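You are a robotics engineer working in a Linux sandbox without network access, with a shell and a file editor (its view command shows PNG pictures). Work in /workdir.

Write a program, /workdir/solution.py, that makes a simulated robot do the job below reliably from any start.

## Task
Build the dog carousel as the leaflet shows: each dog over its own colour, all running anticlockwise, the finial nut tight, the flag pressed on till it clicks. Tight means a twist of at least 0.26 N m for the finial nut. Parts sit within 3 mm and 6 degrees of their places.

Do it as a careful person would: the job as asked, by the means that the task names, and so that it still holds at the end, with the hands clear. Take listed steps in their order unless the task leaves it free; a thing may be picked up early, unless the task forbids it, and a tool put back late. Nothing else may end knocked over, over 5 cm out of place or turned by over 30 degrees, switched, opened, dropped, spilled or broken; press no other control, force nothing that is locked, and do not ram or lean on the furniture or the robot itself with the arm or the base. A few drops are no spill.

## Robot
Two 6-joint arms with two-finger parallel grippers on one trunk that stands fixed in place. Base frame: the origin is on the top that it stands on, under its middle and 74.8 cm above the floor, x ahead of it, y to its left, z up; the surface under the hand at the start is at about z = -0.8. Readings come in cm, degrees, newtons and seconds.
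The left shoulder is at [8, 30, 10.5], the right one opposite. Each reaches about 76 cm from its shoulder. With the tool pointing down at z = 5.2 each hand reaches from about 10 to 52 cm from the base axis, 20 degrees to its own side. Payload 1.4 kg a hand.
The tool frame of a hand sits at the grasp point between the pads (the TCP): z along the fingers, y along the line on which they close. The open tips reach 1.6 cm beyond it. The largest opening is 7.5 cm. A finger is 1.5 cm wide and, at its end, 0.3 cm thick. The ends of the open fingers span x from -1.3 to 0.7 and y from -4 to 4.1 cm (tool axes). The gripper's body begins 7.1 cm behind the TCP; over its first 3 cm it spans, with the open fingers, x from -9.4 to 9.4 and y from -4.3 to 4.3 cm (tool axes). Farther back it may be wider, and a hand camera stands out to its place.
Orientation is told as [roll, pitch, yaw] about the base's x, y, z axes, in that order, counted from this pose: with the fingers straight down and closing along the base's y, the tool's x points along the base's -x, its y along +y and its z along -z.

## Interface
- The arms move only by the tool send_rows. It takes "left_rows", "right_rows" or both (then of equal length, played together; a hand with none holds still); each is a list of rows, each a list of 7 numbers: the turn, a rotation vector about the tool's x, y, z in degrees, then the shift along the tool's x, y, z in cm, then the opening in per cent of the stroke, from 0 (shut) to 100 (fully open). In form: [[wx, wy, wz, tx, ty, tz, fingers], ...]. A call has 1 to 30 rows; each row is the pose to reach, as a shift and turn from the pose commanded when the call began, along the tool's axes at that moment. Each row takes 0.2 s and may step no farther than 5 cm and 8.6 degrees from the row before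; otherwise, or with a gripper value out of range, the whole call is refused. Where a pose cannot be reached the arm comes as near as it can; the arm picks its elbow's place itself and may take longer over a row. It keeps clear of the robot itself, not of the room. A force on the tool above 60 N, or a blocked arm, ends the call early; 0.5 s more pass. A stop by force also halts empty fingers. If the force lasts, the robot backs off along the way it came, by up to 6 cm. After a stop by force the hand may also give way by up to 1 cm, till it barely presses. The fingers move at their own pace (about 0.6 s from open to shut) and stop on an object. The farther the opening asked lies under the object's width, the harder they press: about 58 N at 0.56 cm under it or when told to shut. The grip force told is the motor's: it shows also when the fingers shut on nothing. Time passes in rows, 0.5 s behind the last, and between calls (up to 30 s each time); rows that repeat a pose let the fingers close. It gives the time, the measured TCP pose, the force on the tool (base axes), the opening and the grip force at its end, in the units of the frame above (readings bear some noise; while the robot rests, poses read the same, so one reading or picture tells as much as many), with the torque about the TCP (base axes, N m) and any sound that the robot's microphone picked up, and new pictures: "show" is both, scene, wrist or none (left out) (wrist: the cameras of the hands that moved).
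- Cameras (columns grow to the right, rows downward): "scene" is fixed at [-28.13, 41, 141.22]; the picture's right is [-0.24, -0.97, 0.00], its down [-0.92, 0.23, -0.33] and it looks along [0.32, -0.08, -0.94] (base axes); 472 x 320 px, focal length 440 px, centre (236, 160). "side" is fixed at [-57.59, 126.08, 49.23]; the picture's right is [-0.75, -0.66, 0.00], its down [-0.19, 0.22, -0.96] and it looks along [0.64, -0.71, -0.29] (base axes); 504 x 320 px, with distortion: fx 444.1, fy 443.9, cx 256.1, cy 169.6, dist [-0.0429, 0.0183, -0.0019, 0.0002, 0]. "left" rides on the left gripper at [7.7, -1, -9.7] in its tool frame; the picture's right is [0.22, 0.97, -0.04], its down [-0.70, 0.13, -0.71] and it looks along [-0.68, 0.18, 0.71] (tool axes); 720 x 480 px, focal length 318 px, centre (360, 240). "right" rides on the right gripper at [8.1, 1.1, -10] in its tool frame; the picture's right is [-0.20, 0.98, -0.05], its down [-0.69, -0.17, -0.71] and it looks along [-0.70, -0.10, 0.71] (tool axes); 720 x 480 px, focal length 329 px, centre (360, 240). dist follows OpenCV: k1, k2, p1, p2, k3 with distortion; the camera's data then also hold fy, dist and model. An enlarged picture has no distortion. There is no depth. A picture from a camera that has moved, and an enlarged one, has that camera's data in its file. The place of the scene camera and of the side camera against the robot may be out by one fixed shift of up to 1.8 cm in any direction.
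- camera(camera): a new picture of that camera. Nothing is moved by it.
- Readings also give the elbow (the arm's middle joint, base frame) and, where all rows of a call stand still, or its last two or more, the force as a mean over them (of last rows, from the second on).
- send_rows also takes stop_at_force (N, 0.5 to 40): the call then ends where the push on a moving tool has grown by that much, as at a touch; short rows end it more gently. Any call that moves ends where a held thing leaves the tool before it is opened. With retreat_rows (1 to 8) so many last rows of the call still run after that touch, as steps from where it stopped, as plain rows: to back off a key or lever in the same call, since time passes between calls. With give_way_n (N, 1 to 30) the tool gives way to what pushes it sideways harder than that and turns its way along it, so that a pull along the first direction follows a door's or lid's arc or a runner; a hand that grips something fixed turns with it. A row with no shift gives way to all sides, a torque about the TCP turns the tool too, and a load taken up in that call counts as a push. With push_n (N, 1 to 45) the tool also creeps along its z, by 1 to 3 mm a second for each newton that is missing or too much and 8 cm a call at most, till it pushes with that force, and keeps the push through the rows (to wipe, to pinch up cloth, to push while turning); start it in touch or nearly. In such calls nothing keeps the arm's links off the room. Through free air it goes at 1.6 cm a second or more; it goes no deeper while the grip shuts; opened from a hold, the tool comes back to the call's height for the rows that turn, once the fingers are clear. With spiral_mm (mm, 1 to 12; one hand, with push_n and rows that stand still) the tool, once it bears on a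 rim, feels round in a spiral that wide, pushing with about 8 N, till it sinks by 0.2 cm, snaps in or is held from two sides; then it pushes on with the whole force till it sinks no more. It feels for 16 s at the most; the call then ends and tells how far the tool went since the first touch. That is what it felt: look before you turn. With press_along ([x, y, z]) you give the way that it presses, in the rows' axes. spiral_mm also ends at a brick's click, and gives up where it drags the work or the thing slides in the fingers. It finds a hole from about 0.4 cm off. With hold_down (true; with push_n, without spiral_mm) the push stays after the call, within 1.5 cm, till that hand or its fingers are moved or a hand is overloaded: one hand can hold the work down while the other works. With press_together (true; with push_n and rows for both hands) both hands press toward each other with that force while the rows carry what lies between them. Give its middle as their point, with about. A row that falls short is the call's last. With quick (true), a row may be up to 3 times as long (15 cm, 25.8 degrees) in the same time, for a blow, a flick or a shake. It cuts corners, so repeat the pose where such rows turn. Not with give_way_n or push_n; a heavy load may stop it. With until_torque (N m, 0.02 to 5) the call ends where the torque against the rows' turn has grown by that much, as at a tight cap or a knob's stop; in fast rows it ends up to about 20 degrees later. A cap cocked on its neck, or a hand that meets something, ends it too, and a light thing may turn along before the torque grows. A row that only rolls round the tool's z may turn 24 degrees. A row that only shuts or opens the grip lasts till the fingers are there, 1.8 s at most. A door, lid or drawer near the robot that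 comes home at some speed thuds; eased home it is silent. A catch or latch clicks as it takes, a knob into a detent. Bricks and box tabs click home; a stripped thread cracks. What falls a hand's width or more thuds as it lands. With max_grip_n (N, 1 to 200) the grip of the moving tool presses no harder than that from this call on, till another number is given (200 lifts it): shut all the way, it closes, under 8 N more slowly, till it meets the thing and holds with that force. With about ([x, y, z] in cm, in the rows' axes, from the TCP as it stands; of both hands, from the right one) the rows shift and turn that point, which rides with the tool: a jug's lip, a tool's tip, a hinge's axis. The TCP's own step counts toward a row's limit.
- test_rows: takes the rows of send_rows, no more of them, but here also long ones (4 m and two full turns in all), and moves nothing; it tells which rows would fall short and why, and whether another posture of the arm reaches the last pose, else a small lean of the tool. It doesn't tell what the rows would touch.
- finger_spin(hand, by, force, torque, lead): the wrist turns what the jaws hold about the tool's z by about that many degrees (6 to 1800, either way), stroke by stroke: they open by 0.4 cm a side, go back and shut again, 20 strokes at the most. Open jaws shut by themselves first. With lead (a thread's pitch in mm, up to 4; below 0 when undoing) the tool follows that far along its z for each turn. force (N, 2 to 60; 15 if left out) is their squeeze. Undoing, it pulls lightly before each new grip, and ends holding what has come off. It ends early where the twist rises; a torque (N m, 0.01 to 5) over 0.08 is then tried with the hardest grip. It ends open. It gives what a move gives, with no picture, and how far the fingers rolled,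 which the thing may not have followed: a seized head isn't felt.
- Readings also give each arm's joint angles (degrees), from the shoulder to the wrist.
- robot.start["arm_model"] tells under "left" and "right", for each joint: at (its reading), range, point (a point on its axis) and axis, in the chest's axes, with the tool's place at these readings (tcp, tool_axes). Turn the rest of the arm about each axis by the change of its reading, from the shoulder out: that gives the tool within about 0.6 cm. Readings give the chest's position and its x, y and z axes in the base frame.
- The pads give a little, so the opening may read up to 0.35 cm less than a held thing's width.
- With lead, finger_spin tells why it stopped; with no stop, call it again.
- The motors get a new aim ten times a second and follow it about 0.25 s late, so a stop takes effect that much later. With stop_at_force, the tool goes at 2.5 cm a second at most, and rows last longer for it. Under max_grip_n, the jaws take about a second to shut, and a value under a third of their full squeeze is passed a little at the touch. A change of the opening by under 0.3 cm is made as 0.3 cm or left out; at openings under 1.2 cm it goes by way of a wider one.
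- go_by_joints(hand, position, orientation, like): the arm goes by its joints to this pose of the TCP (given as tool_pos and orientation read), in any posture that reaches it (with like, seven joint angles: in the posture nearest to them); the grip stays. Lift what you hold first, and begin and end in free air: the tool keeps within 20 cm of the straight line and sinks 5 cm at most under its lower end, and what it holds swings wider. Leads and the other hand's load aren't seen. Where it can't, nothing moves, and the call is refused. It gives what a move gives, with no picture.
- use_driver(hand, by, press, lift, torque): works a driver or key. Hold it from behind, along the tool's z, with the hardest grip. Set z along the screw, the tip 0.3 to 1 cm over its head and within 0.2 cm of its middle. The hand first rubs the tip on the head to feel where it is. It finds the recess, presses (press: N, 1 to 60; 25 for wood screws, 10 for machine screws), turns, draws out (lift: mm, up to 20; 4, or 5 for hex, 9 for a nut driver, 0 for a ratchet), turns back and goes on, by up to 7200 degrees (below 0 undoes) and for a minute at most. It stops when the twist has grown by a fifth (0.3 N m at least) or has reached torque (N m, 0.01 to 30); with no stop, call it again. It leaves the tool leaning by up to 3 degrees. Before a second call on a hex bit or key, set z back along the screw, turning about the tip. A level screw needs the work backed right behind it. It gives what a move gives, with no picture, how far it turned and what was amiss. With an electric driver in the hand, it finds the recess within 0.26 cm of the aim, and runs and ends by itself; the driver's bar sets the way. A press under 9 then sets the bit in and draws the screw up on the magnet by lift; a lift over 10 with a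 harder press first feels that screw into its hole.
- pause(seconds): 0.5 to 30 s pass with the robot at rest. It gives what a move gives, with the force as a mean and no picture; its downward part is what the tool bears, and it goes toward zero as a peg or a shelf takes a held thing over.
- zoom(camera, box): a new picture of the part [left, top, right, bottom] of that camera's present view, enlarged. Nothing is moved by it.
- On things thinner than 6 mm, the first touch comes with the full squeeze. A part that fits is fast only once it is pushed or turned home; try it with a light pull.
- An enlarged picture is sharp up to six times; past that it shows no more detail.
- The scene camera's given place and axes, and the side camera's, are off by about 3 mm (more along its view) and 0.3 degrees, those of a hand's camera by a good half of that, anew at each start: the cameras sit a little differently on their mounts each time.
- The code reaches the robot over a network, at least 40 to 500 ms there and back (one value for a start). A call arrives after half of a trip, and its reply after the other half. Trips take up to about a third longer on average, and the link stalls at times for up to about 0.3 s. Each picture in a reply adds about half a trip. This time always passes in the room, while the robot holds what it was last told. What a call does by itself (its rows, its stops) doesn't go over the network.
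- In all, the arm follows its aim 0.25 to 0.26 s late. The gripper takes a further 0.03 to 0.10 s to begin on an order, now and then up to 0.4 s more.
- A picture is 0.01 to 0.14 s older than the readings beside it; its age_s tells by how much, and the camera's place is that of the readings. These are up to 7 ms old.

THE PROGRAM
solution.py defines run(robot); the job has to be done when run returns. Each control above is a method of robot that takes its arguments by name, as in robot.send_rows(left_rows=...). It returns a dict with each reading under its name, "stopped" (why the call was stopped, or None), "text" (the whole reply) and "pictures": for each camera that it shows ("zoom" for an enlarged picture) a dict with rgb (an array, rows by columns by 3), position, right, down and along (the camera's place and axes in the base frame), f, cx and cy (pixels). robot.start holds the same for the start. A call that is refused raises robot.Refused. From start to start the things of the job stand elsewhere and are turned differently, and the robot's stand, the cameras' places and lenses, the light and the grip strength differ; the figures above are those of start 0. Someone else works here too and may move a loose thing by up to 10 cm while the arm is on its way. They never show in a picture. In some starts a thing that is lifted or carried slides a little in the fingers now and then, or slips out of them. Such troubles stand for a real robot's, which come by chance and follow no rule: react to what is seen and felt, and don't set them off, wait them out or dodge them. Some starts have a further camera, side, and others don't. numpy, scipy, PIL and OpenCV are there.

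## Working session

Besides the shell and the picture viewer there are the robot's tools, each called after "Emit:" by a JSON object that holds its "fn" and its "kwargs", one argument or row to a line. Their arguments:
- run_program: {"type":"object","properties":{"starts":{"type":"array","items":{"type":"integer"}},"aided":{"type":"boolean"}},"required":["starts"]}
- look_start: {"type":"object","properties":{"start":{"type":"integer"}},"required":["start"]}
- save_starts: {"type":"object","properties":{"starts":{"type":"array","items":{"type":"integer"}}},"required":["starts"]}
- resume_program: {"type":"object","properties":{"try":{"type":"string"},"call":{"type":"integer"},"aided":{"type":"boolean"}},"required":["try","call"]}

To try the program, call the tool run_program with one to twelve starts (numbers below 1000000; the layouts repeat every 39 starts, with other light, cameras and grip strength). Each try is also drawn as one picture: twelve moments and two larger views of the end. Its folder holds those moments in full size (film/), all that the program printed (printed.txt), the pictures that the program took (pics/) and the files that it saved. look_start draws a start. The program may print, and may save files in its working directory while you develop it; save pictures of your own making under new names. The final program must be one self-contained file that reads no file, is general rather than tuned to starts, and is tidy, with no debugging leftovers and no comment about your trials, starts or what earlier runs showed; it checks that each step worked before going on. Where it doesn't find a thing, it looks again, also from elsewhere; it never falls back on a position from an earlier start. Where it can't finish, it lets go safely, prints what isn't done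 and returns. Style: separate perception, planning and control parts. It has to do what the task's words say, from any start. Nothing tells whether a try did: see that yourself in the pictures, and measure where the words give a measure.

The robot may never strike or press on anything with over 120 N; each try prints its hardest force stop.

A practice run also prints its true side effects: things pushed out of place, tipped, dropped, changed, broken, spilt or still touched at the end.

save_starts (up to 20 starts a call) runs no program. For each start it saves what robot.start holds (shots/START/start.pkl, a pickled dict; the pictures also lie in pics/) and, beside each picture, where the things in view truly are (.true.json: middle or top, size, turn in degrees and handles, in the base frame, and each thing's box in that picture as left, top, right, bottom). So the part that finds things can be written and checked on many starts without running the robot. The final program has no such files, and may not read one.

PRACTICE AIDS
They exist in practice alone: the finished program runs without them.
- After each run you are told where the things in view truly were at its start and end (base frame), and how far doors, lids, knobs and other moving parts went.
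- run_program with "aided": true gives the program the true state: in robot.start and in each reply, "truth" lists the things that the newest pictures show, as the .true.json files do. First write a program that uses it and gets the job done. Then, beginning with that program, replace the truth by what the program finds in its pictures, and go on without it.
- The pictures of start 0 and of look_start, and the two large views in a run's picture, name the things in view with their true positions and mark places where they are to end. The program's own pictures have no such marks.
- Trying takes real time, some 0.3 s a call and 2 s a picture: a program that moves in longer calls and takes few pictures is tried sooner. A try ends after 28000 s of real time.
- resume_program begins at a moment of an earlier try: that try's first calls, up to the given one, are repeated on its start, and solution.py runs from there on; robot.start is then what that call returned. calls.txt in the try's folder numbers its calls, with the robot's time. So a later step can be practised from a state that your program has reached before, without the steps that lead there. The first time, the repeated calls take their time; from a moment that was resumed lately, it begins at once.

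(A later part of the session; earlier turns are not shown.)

View /workdir/v/a.png

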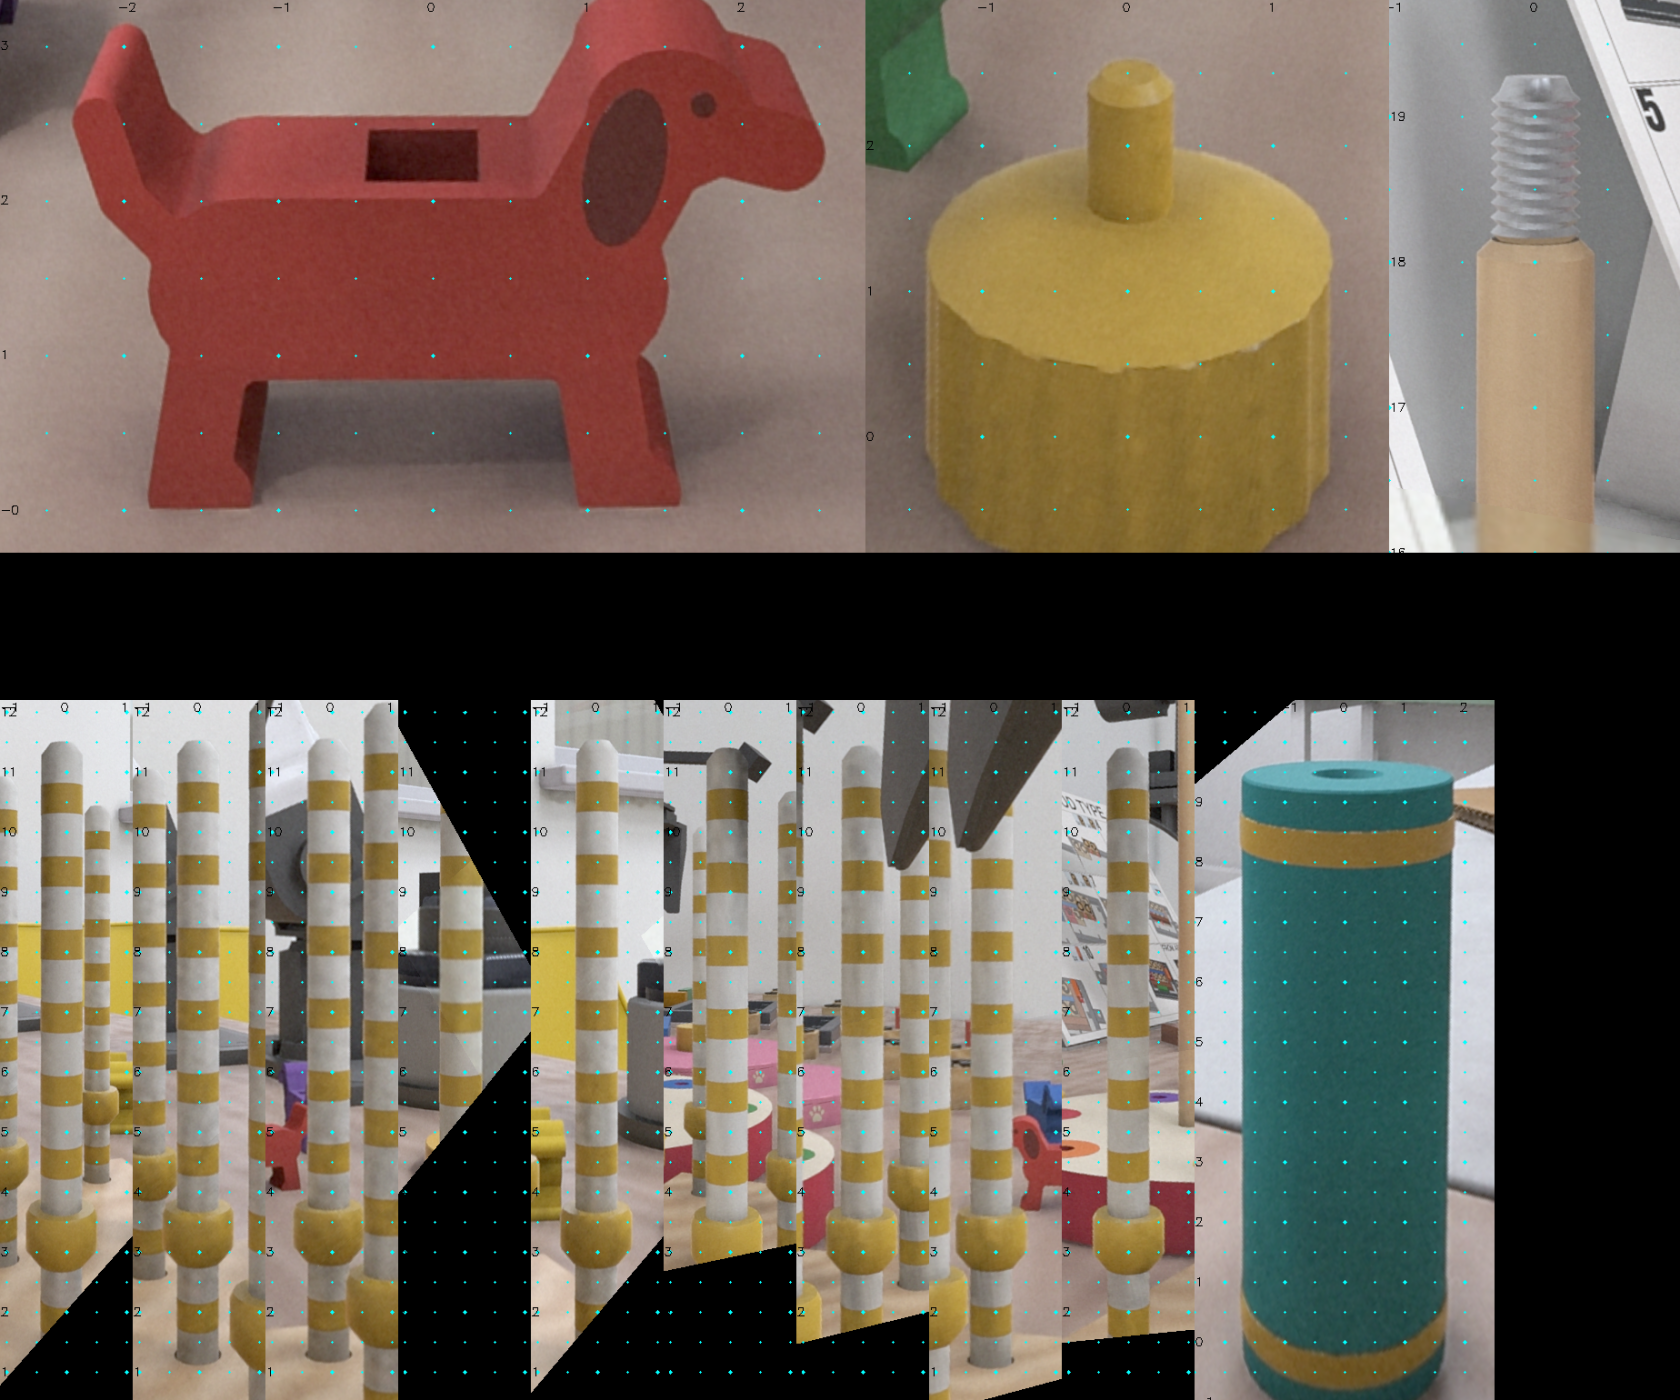

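```bash
cd /workdir && ls -la . src exp dev runs && cat src/a_geom.py src/b_shapes.py
```

```text
.:
total 64
drwxr-xr-x 10 agent agent  4096 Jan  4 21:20 .
drwxr-xr-x 22 root  root   4096 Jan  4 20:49 ..
drwxr-xr-x  2 agent agent  4096 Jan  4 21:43 dev
drwxr-xr-x  2 agent agent  4096 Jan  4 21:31 exp
drwxr-xr-x  2 agent agent  4096 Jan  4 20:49 pics
drwxr-xr-x 11 agent agent  4096 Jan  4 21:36 runs
drwxr-xr-x 41 agent agent  4096 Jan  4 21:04 shots
-rw-r--r--  1 agent agent 20968 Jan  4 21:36 solution.py
drwxr-xr-x  2 agent agent  4096 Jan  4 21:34 src
drwxr-xr-x  3 agent agent  4096 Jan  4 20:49 start0
drwxr-xr-x  2 agent agent  4096 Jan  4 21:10 v

dev:
total 55788
drwxr-xr-x  2 agent agent     4096 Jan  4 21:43 .
drwxr-xr-x 10 agent agent     4096 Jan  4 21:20 ..
-rw-r--r--  1 agent agent     9292 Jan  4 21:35 cal2.pkl
-rw-r--r--  1 agent agent      568 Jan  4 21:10 cat.py
-rw-r--r--  1 agent agent 57048863 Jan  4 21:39 close.pkl
-rw-r--r--  1 agent agent      848 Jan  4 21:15 lay.py
-rw-r--r--  1 agent agent      521 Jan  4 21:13 leaf.py
-rw-r--r--  1 agent agent     2458 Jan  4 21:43 lib.py
-rw-r--r--  1 agent agent      811 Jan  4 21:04 mont.py
-rw-r--r--  1 agent agent      835 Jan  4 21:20 t1.py
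-rw-r--r--  1 agent agent      583 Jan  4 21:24 t2.py
-rw-r--r--  1 agent agent     1303 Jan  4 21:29 t3.py
-rw-r--r--  1 agent agent      931 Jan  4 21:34 t4.py
-rw-r--r--  1 agent agent     1087 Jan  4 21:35 t5.py
-rw-r--r--  1 agent agent      880 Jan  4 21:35 t6.py
-rw-r--r--  1 agent agent      556 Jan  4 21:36 t7.py
-rw-r--r--  1 agent agent     1147 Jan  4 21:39 t8.py
-rw-r--r--  1 agent agent     1128 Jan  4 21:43 t9.py

exp:
total 28
drwxr-xr-x  2 agent agent 4096 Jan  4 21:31 .
drwxr-xr-x 10 agent agent 4096 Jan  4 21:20 ..
-rw-r--r--  1 agent agent 4761 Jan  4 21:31 base.py
-rw-r--r--  1 agent agent 1092 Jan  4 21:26 e1.py
-rw-r--r--  1 agent agent  666 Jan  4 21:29 e2.py
-rw-r--r--  1 agent agent 1715 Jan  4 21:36 e3.py

runs:
total 44
drwxr-xr-x 11 agent agent 4096 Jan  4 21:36 .
drwxr-xr-x 10 agent agent 4096 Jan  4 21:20 ..
drwxr-xr-x  4 agent agent 4096 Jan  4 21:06 003_start2
drwxr-xr-x  3 agent agent 4096 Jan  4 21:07 004_start2
drwxr-xr-x  4 agent agent 4096 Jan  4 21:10 005_start2
drwxr-xr-x  4 agent agent 4096 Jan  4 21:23 006_start2
drwxr-xr-x  4 agent agent 4096 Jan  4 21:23 006_start31
drwxr-xr-x  4 agent agent 4096 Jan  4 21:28 007_start2
drwxr-xr-x  4 agent agent 4096 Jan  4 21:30 008_start2
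drwxr-xr-x  4 agent agent 4096 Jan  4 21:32 009_start2
drwxr-xr-x  4 agent agent 4096 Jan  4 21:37 010_start2

src:
total 60
drwxr-xr-x  2 agent agent  4096 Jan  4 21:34 .
drwxr-xr-x 10 agent agent  4096 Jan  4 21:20 ..
-rw-r--r--  1 agent agent  6040 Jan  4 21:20 a_geom.py
-rw-r--r--  1 agent agent  9312 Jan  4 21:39 b_shapes.py
-rw-r--r--  1 agent agent 16541 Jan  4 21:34 c_fit.py
-rw-r--r--  1 agent agent  8452 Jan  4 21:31 d_space.py
"""Builds the dog carousel with two soft arms, guided by the scene and hand cameras."""
import itertools
import math

import cv2
import numpy as np
from scipy import ndimage, optimize
from scipy.spatial.transform import Rotation

# ======================================================================================
# Geometry (lengths in cm, angles in degrees, poses as 4 x 4 matrices in the base frame)
# ======================================================================================

UP = np.array([0.0, 0.0, 1.0])


def unit(v):
    v = np.asarray(v, float)
    return v / np.maximum(np.linalg.norm(v, axis=-1, keepdims=True), 1e-12)


def norm(v):
    return float(np.linalg.norm(v))


def wrap(angle):
    return (angle + 180.0) % 360.0 - 180.0


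def bearing(v):
    return math.degrees(math.atan2(v[1], v[0]))


def heading(angle):
    return np.array([math.cos(math.radians(angle)), math.sin(math.radians(angle)), 0.0])


def angle_between(a, b):
    return math.degrees(math.acos(np.clip(unit(a) @ unit(b), -1.0, 1.0)))


def turn(vector):
    """Rotation matrix of a rotation vector."""
    return cv2.Rodrigues(np.radians(np.asarray(vector, float)))[0]


def turn_vector(matrix):
    return Rotation.from_matrix(matrix).as_rotvec(degrees=True)


def pose(position=(0, 0, 0), rotation=None):
    out = np.eye(4)
    out[:3, 3] = position
    if rotation is not None:
        out[:3, :3] = rotation
    return out


def spin(angle):
    return pose(rotation=turn([0, 0, angle]))


def inverse(frame):
    return pose(-frame[:3, :3].T @ frame[:3, 3], frame[:3, :3].T)


def place(frame, points):
    return np.asarray(points, float) @ frame[:3, :3].T + frame[:3, 3]


def shifted(frame, offset):
    return pose(offset) @ frame


def turned_about(frame, point, vector):
    return pose(point, turn(vector)) @ pose(-np.asarray(point, float)) @ frame


def blend(a, b, share):
    rotation = a[:3, :3] @ turn(share * turn_vector(a[:3, :3].T @ b[:3, :3]))
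    return pose(a[:3, 3] + share * (b[:3, 3] - a[:3, 3]), rotation)


def gap(a, b):
    """Distance and angle between two poses."""
    return norm(a[:3, 3] - b[:3, 3]), norm(turn_vector(a[:3, :3].T @ b[:3, :3]))


class Kinematics:
    """Closed-form model of one arm. Joints: swing, shoulder, elbow, wrist pitch, wrist tilt, roll."""

    SHOULDER_OUT, SHOULDER_UP = 2.0, 10.5
    UPPER, FORE, FORE_BEND = 26.4, 25.224, 13.76
    WRIST, HAND, CRANK = 7.4, 16.63, 4.4

    def __init__(self, model):
        self.base = np.array([model["point"][0][0], model["point"][0][1], 0.0])
        self.sense = np.sign(model["axis"][0][2])
        self.limits = np.delete(np.array(model["range"], float), 2, axis=0)

    def chain(self, joints):
        """Tool poses, and the shoulder, elbow and two wrist points, for rows of joint angles."""
        q = np.radians(np.atleast_2d(joints))
        swing = self.sense * q[:, 0]
        zero = np.zeros(len(q))
        out = np.stack([np.cos(swing), np.sin(swing), zero], 1)
        side = np.stack([-np.sin(swing), np.cos(swing), zero], 1)

        def pitched(angle):
            return np.sin(angle)[:, None] * out + np.cos(angle)[:, None] * UP

        shoulder = self.base + self.SHOULDER_OUT * out + self.SHOULDER_UP * UP
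        elbow = shoulder + self.UPPER * pitched(q[:, 1])
        wrist = elbow + self.FORE * pitched(q[:, 1] + q[:, 2] - math.radians(self.FORE_BEND))
        pitch = q[:, 1] + q[:, 2] + q[:, 3]
        ahead, back = pitched(pitch), pitched(pitch + math.pi / 2)
        centre = wrist + self.WRIST * ahead
        tilt = (-self.sense * (q[:, 4] - math.pi / 2))[:, None]
        z = np.cos(tilt) * ahead + np.sin(tilt) * side
        across = np.cos(tilt) * side - np.sin(tilt) * ahead
        roll = (self.sense * q[:, 5])[:, None]
        x = np.cos(roll) * back + np.sin(roll) * across
        y = np.cos(roll) * across - np.sin(roll) * back
        tool = np.zeros((len(q), 4, 4))
        tool[:, :3, 0], tool[:, :3, 1], tool[:, :3, 2] = x, y, z
        tool[:, :3, 3] = centre + self.HAND * z + self.CRANK * x
        tool[:, 3, 3] = 1.0
        return tool, np.stack([shoulder, elbow, wrist, centre], 1)

    def forward(self, joints):
        return self.chain(joints)[0][0]

    def solve(self, tools):
        """Joint angles for tool poses, and how far (degrees) they stay inside the joint limits."""
        tools = np.asarray(tools).reshape(-1, 4, 4)
        x, z = tools[:, :3, 0], tools[:, :3, 2]
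        centre = tools[:, :3, 3] - self.HAND * z - self.CRANK * x - self.base
        swing = np.arctan2(centre[:, 1], centre[:, 0])
        zero = np.zeros(len(tools))
        out = np.stack([np.cos(swing), np.sin(swing), zero], 1)
        side = np.stack([-np.sin(swing), np.cos(swing), zero], 1)
        tilt = np.arcsin(np.clip((z * side).sum(1), -1, 1))
        pitch = math.pi - np.arctan2((z * out).sum(1), -z[:, 2])
        back = np.cos(pitch)[:, None] * out - np.sin(pitch)[:, None] * UP
        roll = np.arctan2((x * np.cross(z, back)).sum(1), (x * back).sum(1))
        far = np.hypot(centre[:, 0], centre[:, 1]) - self.SHOULDER_OUT - self.WRIST * np.sin(pitch)
        high = centre[:, 2] - self.SHOULDER_UP - self.WRIST * np.cos(pitch)
        cosine = (far ** 2 + high ** 2 - self.UPPER ** 2 - self.FORE ** 2) / (2 * self.UPPER * self.FORE)
        bend = np.arccos(np.clip(cosine, -1, 1))
        shoulder = np.arctan2(far, high) - np.arctan2(self.FORE * np.sin(bend),
                                                      self.UPPER + self.FORE * np.cos(bend))
        elbow = bend + math.radians(self.FORE_BEND)
        joints = np.degrees(np.stack([self.sense * swing, shoulder, elbow, pitch - shoulder - elbow,
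                                      math.pi / 2 - self.sense * tilt, self.sense * roll], 1))
        return joints, np.where(cosine > 0.995, -1.0, self.margin(joints))

    def margin(self, joints):
        return np.minimum(joints - self.limits[:, 0], self.limits[:, 1] - joints).min(-1)

    def joints(self, tool):
        return self.solve(tool)[0][0]


# ======================================================================================
# Perception: what the parts look like (sizes at scale 1; the kit's own scale is measured)
# ======================================================================================

DOGS = ("red", "orange", "yellow", "green", "blue", "purple")
PAINTS = {
    "red": (170, 45, 50), "orange": (205, 110, 58), "yellow": (215, 185, 55), "green": (58, 135, 75),
    "blue": (45, 92, 175), "purple": (98, 60, 160), "gold": (195, 155, 55), "teal": (42, 135, 142),
    "pink": (200, 108, 148), "cream": (225, 218, 198), "wood": (210, 172, 132), "white": (215, 215, 215),
    "wine": (120, 28, 44), "steel": (150, 150, 155), "dark": (45, 45, 45),
}
PAINT = {name: index for index, name in enumerate(PAINTS)}
NOTHING = -1

DECK_RADIUS, DECK_TOP, RING, SPOT = 7.5, 2.0, 5.7, 1.15
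MAST_RADIUS, STUD_BOTTOM, MAST_TOP = 0.4, 18.1, 19.3
FOOT_RADIUS, FOOT_HEIGHT = 2.5, 1.0
COLUMN_RADIUS, COLUMN_HEIGHT = 1.7, 9.6
POLE_RADIUS, POLE_LENGTH, POLE_DEPTH, BEAD_BOTTOM, BEAD_TOP = 0.3, 11.8, 1.5, 2.8, 3.6
CEILING_RADIUS, CEILING_SEAT, CEILING_TOP, KNOB_RADIUS, KNOB_TOP = 7.5, 1.2, 1.6, 1.5, 3.2
ROOF_RADIUS, HUB_RADIUS, HUB_BOTTOM, HUB_TOP = 7.0, 1.3, 3.3, 4.93
NUT_RADIUS, NUT_SIDE, NUT_SHOULDER, NUT_TOP = 1.38, 1.6, 1.6, 2.6
CAP_RADIUS, CAP_HEIGHT, FLAG_TOP = 0.8, 1.5, 4.2
DOG_HALF = 0.6
DOG_OUTLINE = [(-1.85, 0), (-1.1, 0), (-0.9, 0.85), (0.8, 0.85), (0.85, 0), (1.55, 0), (1.5, 1.9), (2.45, 2.1), (2.3, 2.55), (1.4, 3.0), (0.7, 2.1), (-1.5, 2.0), (-2.3, 2.8), (-2.45, 2.6), (-1.7, 1.4), (-1.5, .9)]


class Lathe:
    """A turned surface: (radius, height, paint of the band that starts here), outside on the right."""

    def __init__(self, profile):
        self.r, self.z = (np.array([p[k] for p in profile], float) for k in (0, 1))
        self.paint = np.array([PAINT[p[2]] for p in profile[:-1]])
        self.middle = UP * (self.z.min() + self.z.max()) / 2
        self.bound = np.hypot(self.r, self.z - self.middle[2]).max() + 0.01

    def hit(self, eye, rays):
        """Distance along each ray to the surface, and the paint there."""
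        r0, z0, dr, dz = self.r[:-1], self.z[:-1], np.diff(self.r), np.diff(self.z)
        flat = dz == 0
        slope = dr / np.where(flat, 1.0, dz)
        x, y, z = (rays[:, k, None] for k in range(3))
        at_eye = r0 + slope * (eye[2] - z0)
        a = x * x + y * y - (slope * z) ** 2
        b = eye[0] * x + eye[1] * y - at_eye * slope * z
        c = eye[0] ** 2 + eye[1] ** 2 - at_eye ** 2
        with np.errstate(invalid="ignore", divide="ignore"):
            t = (z0 - eye[2]) / z
            share = (np.hypot(eye[0] + t * x, eye[1] + t * y) - r0) / dr
            best = np.where(flat & (share >= 0) & (share <= 1) & (t > 0), t, np.inf)
            root = np.sqrt(b * b - a * c)
            for t in ((-b - root) / a, (-b + root) / a):
                share = (eye[2] + t * z - z0) / dz
                best = np.where(~flat & (share >= 0) & (share <= 1) & (t > 0) & (t < best), t, best)
        return best.min(1), self.paint[best.argmin(1)]

    def edges(self, eye, step):
        """Points and tangents on the rims and on the outline seen from eye."""
        points, tangents = [], []
        for r, z in zip(self.r, self.z):
            if r > 0:
                a = np.linspace(0, 2 * math.pi, max(int(2 * math.pi * r / step), 6), endpoint=False) + z
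                points.append(np.stack([r * np.cos(a), r * np.sin(a), 0 * a + z], 1))
                tangents.append(np.stack([-np.sin(a), np.cos(a), 0 * a], 1))
        away, towards = math.hypot(eye[0], eye[1]), math.atan2(eye[1], eye[0])
        for r, z, dr, dz in zip(self.r, self.z, np.diff(self.r), np.diff(self.z)):
            cosine = (r + dr / dz * (eye[2] - z)) / max(away, 1e-6) if dz > 0 else 2.0
            count = int(round(math.hypot(dr, dz) / step + 0.3))
            if abs(cosine) < 1 and count:
                share = (np.arange(count)[:, None] + 0.5) / count
                for a in (towards - math.acos(cosine), towards + math.acos(cosine)):
                    along = np.array([dr * math.cos(a), dr * math.sin(a), dz])
                    points.append([r * math.cos(a), r * math.sin(a), z] + share * along)
                    tangents.append(unit(along) + 0 * share)
        return np.vstack(points), np.vstack(tangents)


class Plate:
    """A flat figure in the x-z plane, thick along y."""

    GRID = 60.0

    def __init__(self, outline, half, paint):
        self.outline, self.half, self.paint = np.array(outline, float), half, PAINT[paint]
        self.corner = self.outline.min(0) - 0.1
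        self.middle = np.insert((self.outline.min(0) + self.outline.max(0)) / 2, 1, 0.0)
        self.bound = norm([*np.ptp(self.outline, axis=0) / 2, half]) + 0.01
        cells = (self.outline - self.corner) * self.GRID
        self.inside = np.zeros(tuple((cells.max(0) + 6).astype(int)[::-1]), np.uint8)
        cv2.fillPoly(self.inside, [np.round(cells - 0.5).astype(np.int32)], 1)

    def hit(self, eye, rays):
        low = np.array([self.corner[0], -self.half, self.corner[1]])
        high = np.array([self.outline[:, 0].max(), self.half, self.outline[:, 1].max()])
        safe = np.where(np.abs(rays) < 1e-9, 1e-9, rays)
        first, last = (low - eye) / safe, (high - eye) / safe
        enter, leave = np.minimum(first, last).max(1), np.maximum(first, last).min(1)
        depth = np.full(len(rays), np.inf)
        through = np.flatnonzero((enter < leave) & (enter > 0))
        t = enter[through, None] + (leave - enter)[through, None] * np.linspace(0, 1, 40)
        x, z = (((eye[k] + t * rays[through, k, None] - low[k]) * self.GRID).astype(int) for k in (0, 2))
        depth[through] = np.where(self.inside[z, x] > 0, t, np.inf).min(1)
        return depth, np.full(len(rays), self.paint)

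    def edges(self, eye, step):
        closed = np.vstack([self.outline, self.outline[:1]])
        sides = np.diff(closed, axis=0)
        run = np.concatenate([[0], np.cumsum(np.linalg.norm(sides, axis=1))])
        at = np.arange(step / 2, run[-1], step)
        flat = np.stack([np.interp(at, run, closed[:, 0]), 0 * at, np.interp(at, run, closed[:, 1])], 1)
        along = np.insert(unit(sides)[np.searchsorted(run, at) - 1], 1, 0.0, axis=1)
        points, tangents = [flat + [0, self.half, 0], flat - [0, self.half, 0]], [along, along]
        sight = self.outline - eye[[0, 2]]
        facing = sides[:, 0] * sight[:, 1] - sides[:, 1] * sight[:, 0] > 0
        count = int(2 * self.half / step + 0.5)
        for x, z in self.outline[facing != np.roll(facing, 1)] if count else []:
            points.append([[x, self.half * ((2 * k + 1) / count - 1), z] for k in range(count)])
            tangents.append([[0, 1, 0]] * count)
        return np.vstack(points), np.vstack(tangents)


def banded(radius, heights, paints):
    return [(radius, z, paint) for z, paint in zip(heights, itertools.cycle(paints))]


def make_shapes():
    """For each kind of part, its surfaces and their offsets in the part's own frame."""
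    spots = [(Lathe([(SPOT, 0.01, colour), (0.33, 0.01, "dark"), (0, 0.01)]), RING * heading(60 * k) + DECK_TOP * UP)
             for k, colour in enumerate(DOGS)]
    bodies = {
        "deck": [(DECK_RADIUS, 0, "wine"), (DECK_RADIUS, DECK_TOP, "cream"), (MAST_RADIUS, DECK_TOP, "wood"),
                 (MAST_RADIUS, STUD_BOTTOM, "wood"), (0.28, STUD_BOTTOM, "steel"), (0.28, MAST_TOP - 0.15, "steel"),
                 (0.15, MAST_TOP, "steel"), (0, MAST_TOP)],
        "foot": [(0.45, 0, "gold"), (FOOT_RADIUS, 0, "gold"), (FOOT_RADIUS, FOOT_HEIGHT, "gold"),
                 (0.45, FOOT_HEIGHT, "gold"), (0.45, 0)],
        "column": [(0.45, 0, "teal")] + banded(COLUMN_RADIUS, [0, 0.6, 1.0, 8.2, 8.6], ("teal", "gold"))
        + [(COLUMN_RADIUS, COLUMN_HEIGHT, "teal"), (0.45, COLUMN_HEIGHT, "teal"), (0.45, 0)],
        "pole": [(0, 0, "white"), (0.15, 0, "white"), (POLE_RADIUS, 0.3, "white"), (POLE_RADIUS, BEAD_BOTTOM, "gold"),
                 (0.6, BEAD_BOTTOM, "gold"), (0.6, BEAD_TOP, "gold"), (POLE_RADIUS, BEAD_TOP, "white")]
        + [(POLE_RADIUS, POLE_LENGTH - 0.3, "white"), (0.15, POLE_LENGTH, "white"), (0, POLE_LENGTH)],
        "ceiling": [(CEILING_RADIUS, 0, "pink"), (CEILING_RADIUS, CEILING_TOP, "pink"),
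                    (KNOB_RADIUS, CEILING_TOP, "gold"), (KNOB_RADIUS, KNOB_TOP, "gold"), (0, KNOB_TOP)],
        "roof": [(ROOF_RADIUS, 0, "stripes"), (HUB_RADIUS, HUB_BOTTOM, "gold"), (HUB_RADIUS, HUB_TOP, "gold"),
                 (0, HUB_TOP)],
        "nut": [(0, 0, "gold"), (NUT_RADIUS, 0, "gold"), (NUT_RADIUS, NUT_SIDE, "gold"), (0.25, NUT_SHOULDER, "gold"),
                (0.25, NUT_TOP, "gold"), (0, NUT_TOP)],
        "flag": [(0, 0, "blue"), (CAP_RADIUS, 0, "blue"), (CAP_RADIUS, CAP_HEIGHT, "blue"), (0.125, CAP_HEIGHT, "gold"),
                 (0.125, FLAG_TOP, "gold"), (0, FLAG_TOP)],
    }
    shapes = {kind: [(Lathe(profile), np.zeros(3))] for kind, profile in bodies.items()}
    shapes["deck"] += spots
    shapes["flag"].append((Plate([(0.12, 2.7), (2.25, 3.3), (0.12, 3.9)], 0.02, "blue"), np.zeros(3)))
    shapes.update({colour: [(Plate(DOG_OUTLINE, DOG_HALF, colour), np.zeros(3))] for colour in DOGS})
    return shapes


PAINT["stripes"] = len(PAINTS)
SHAPES = make_shapes()
```

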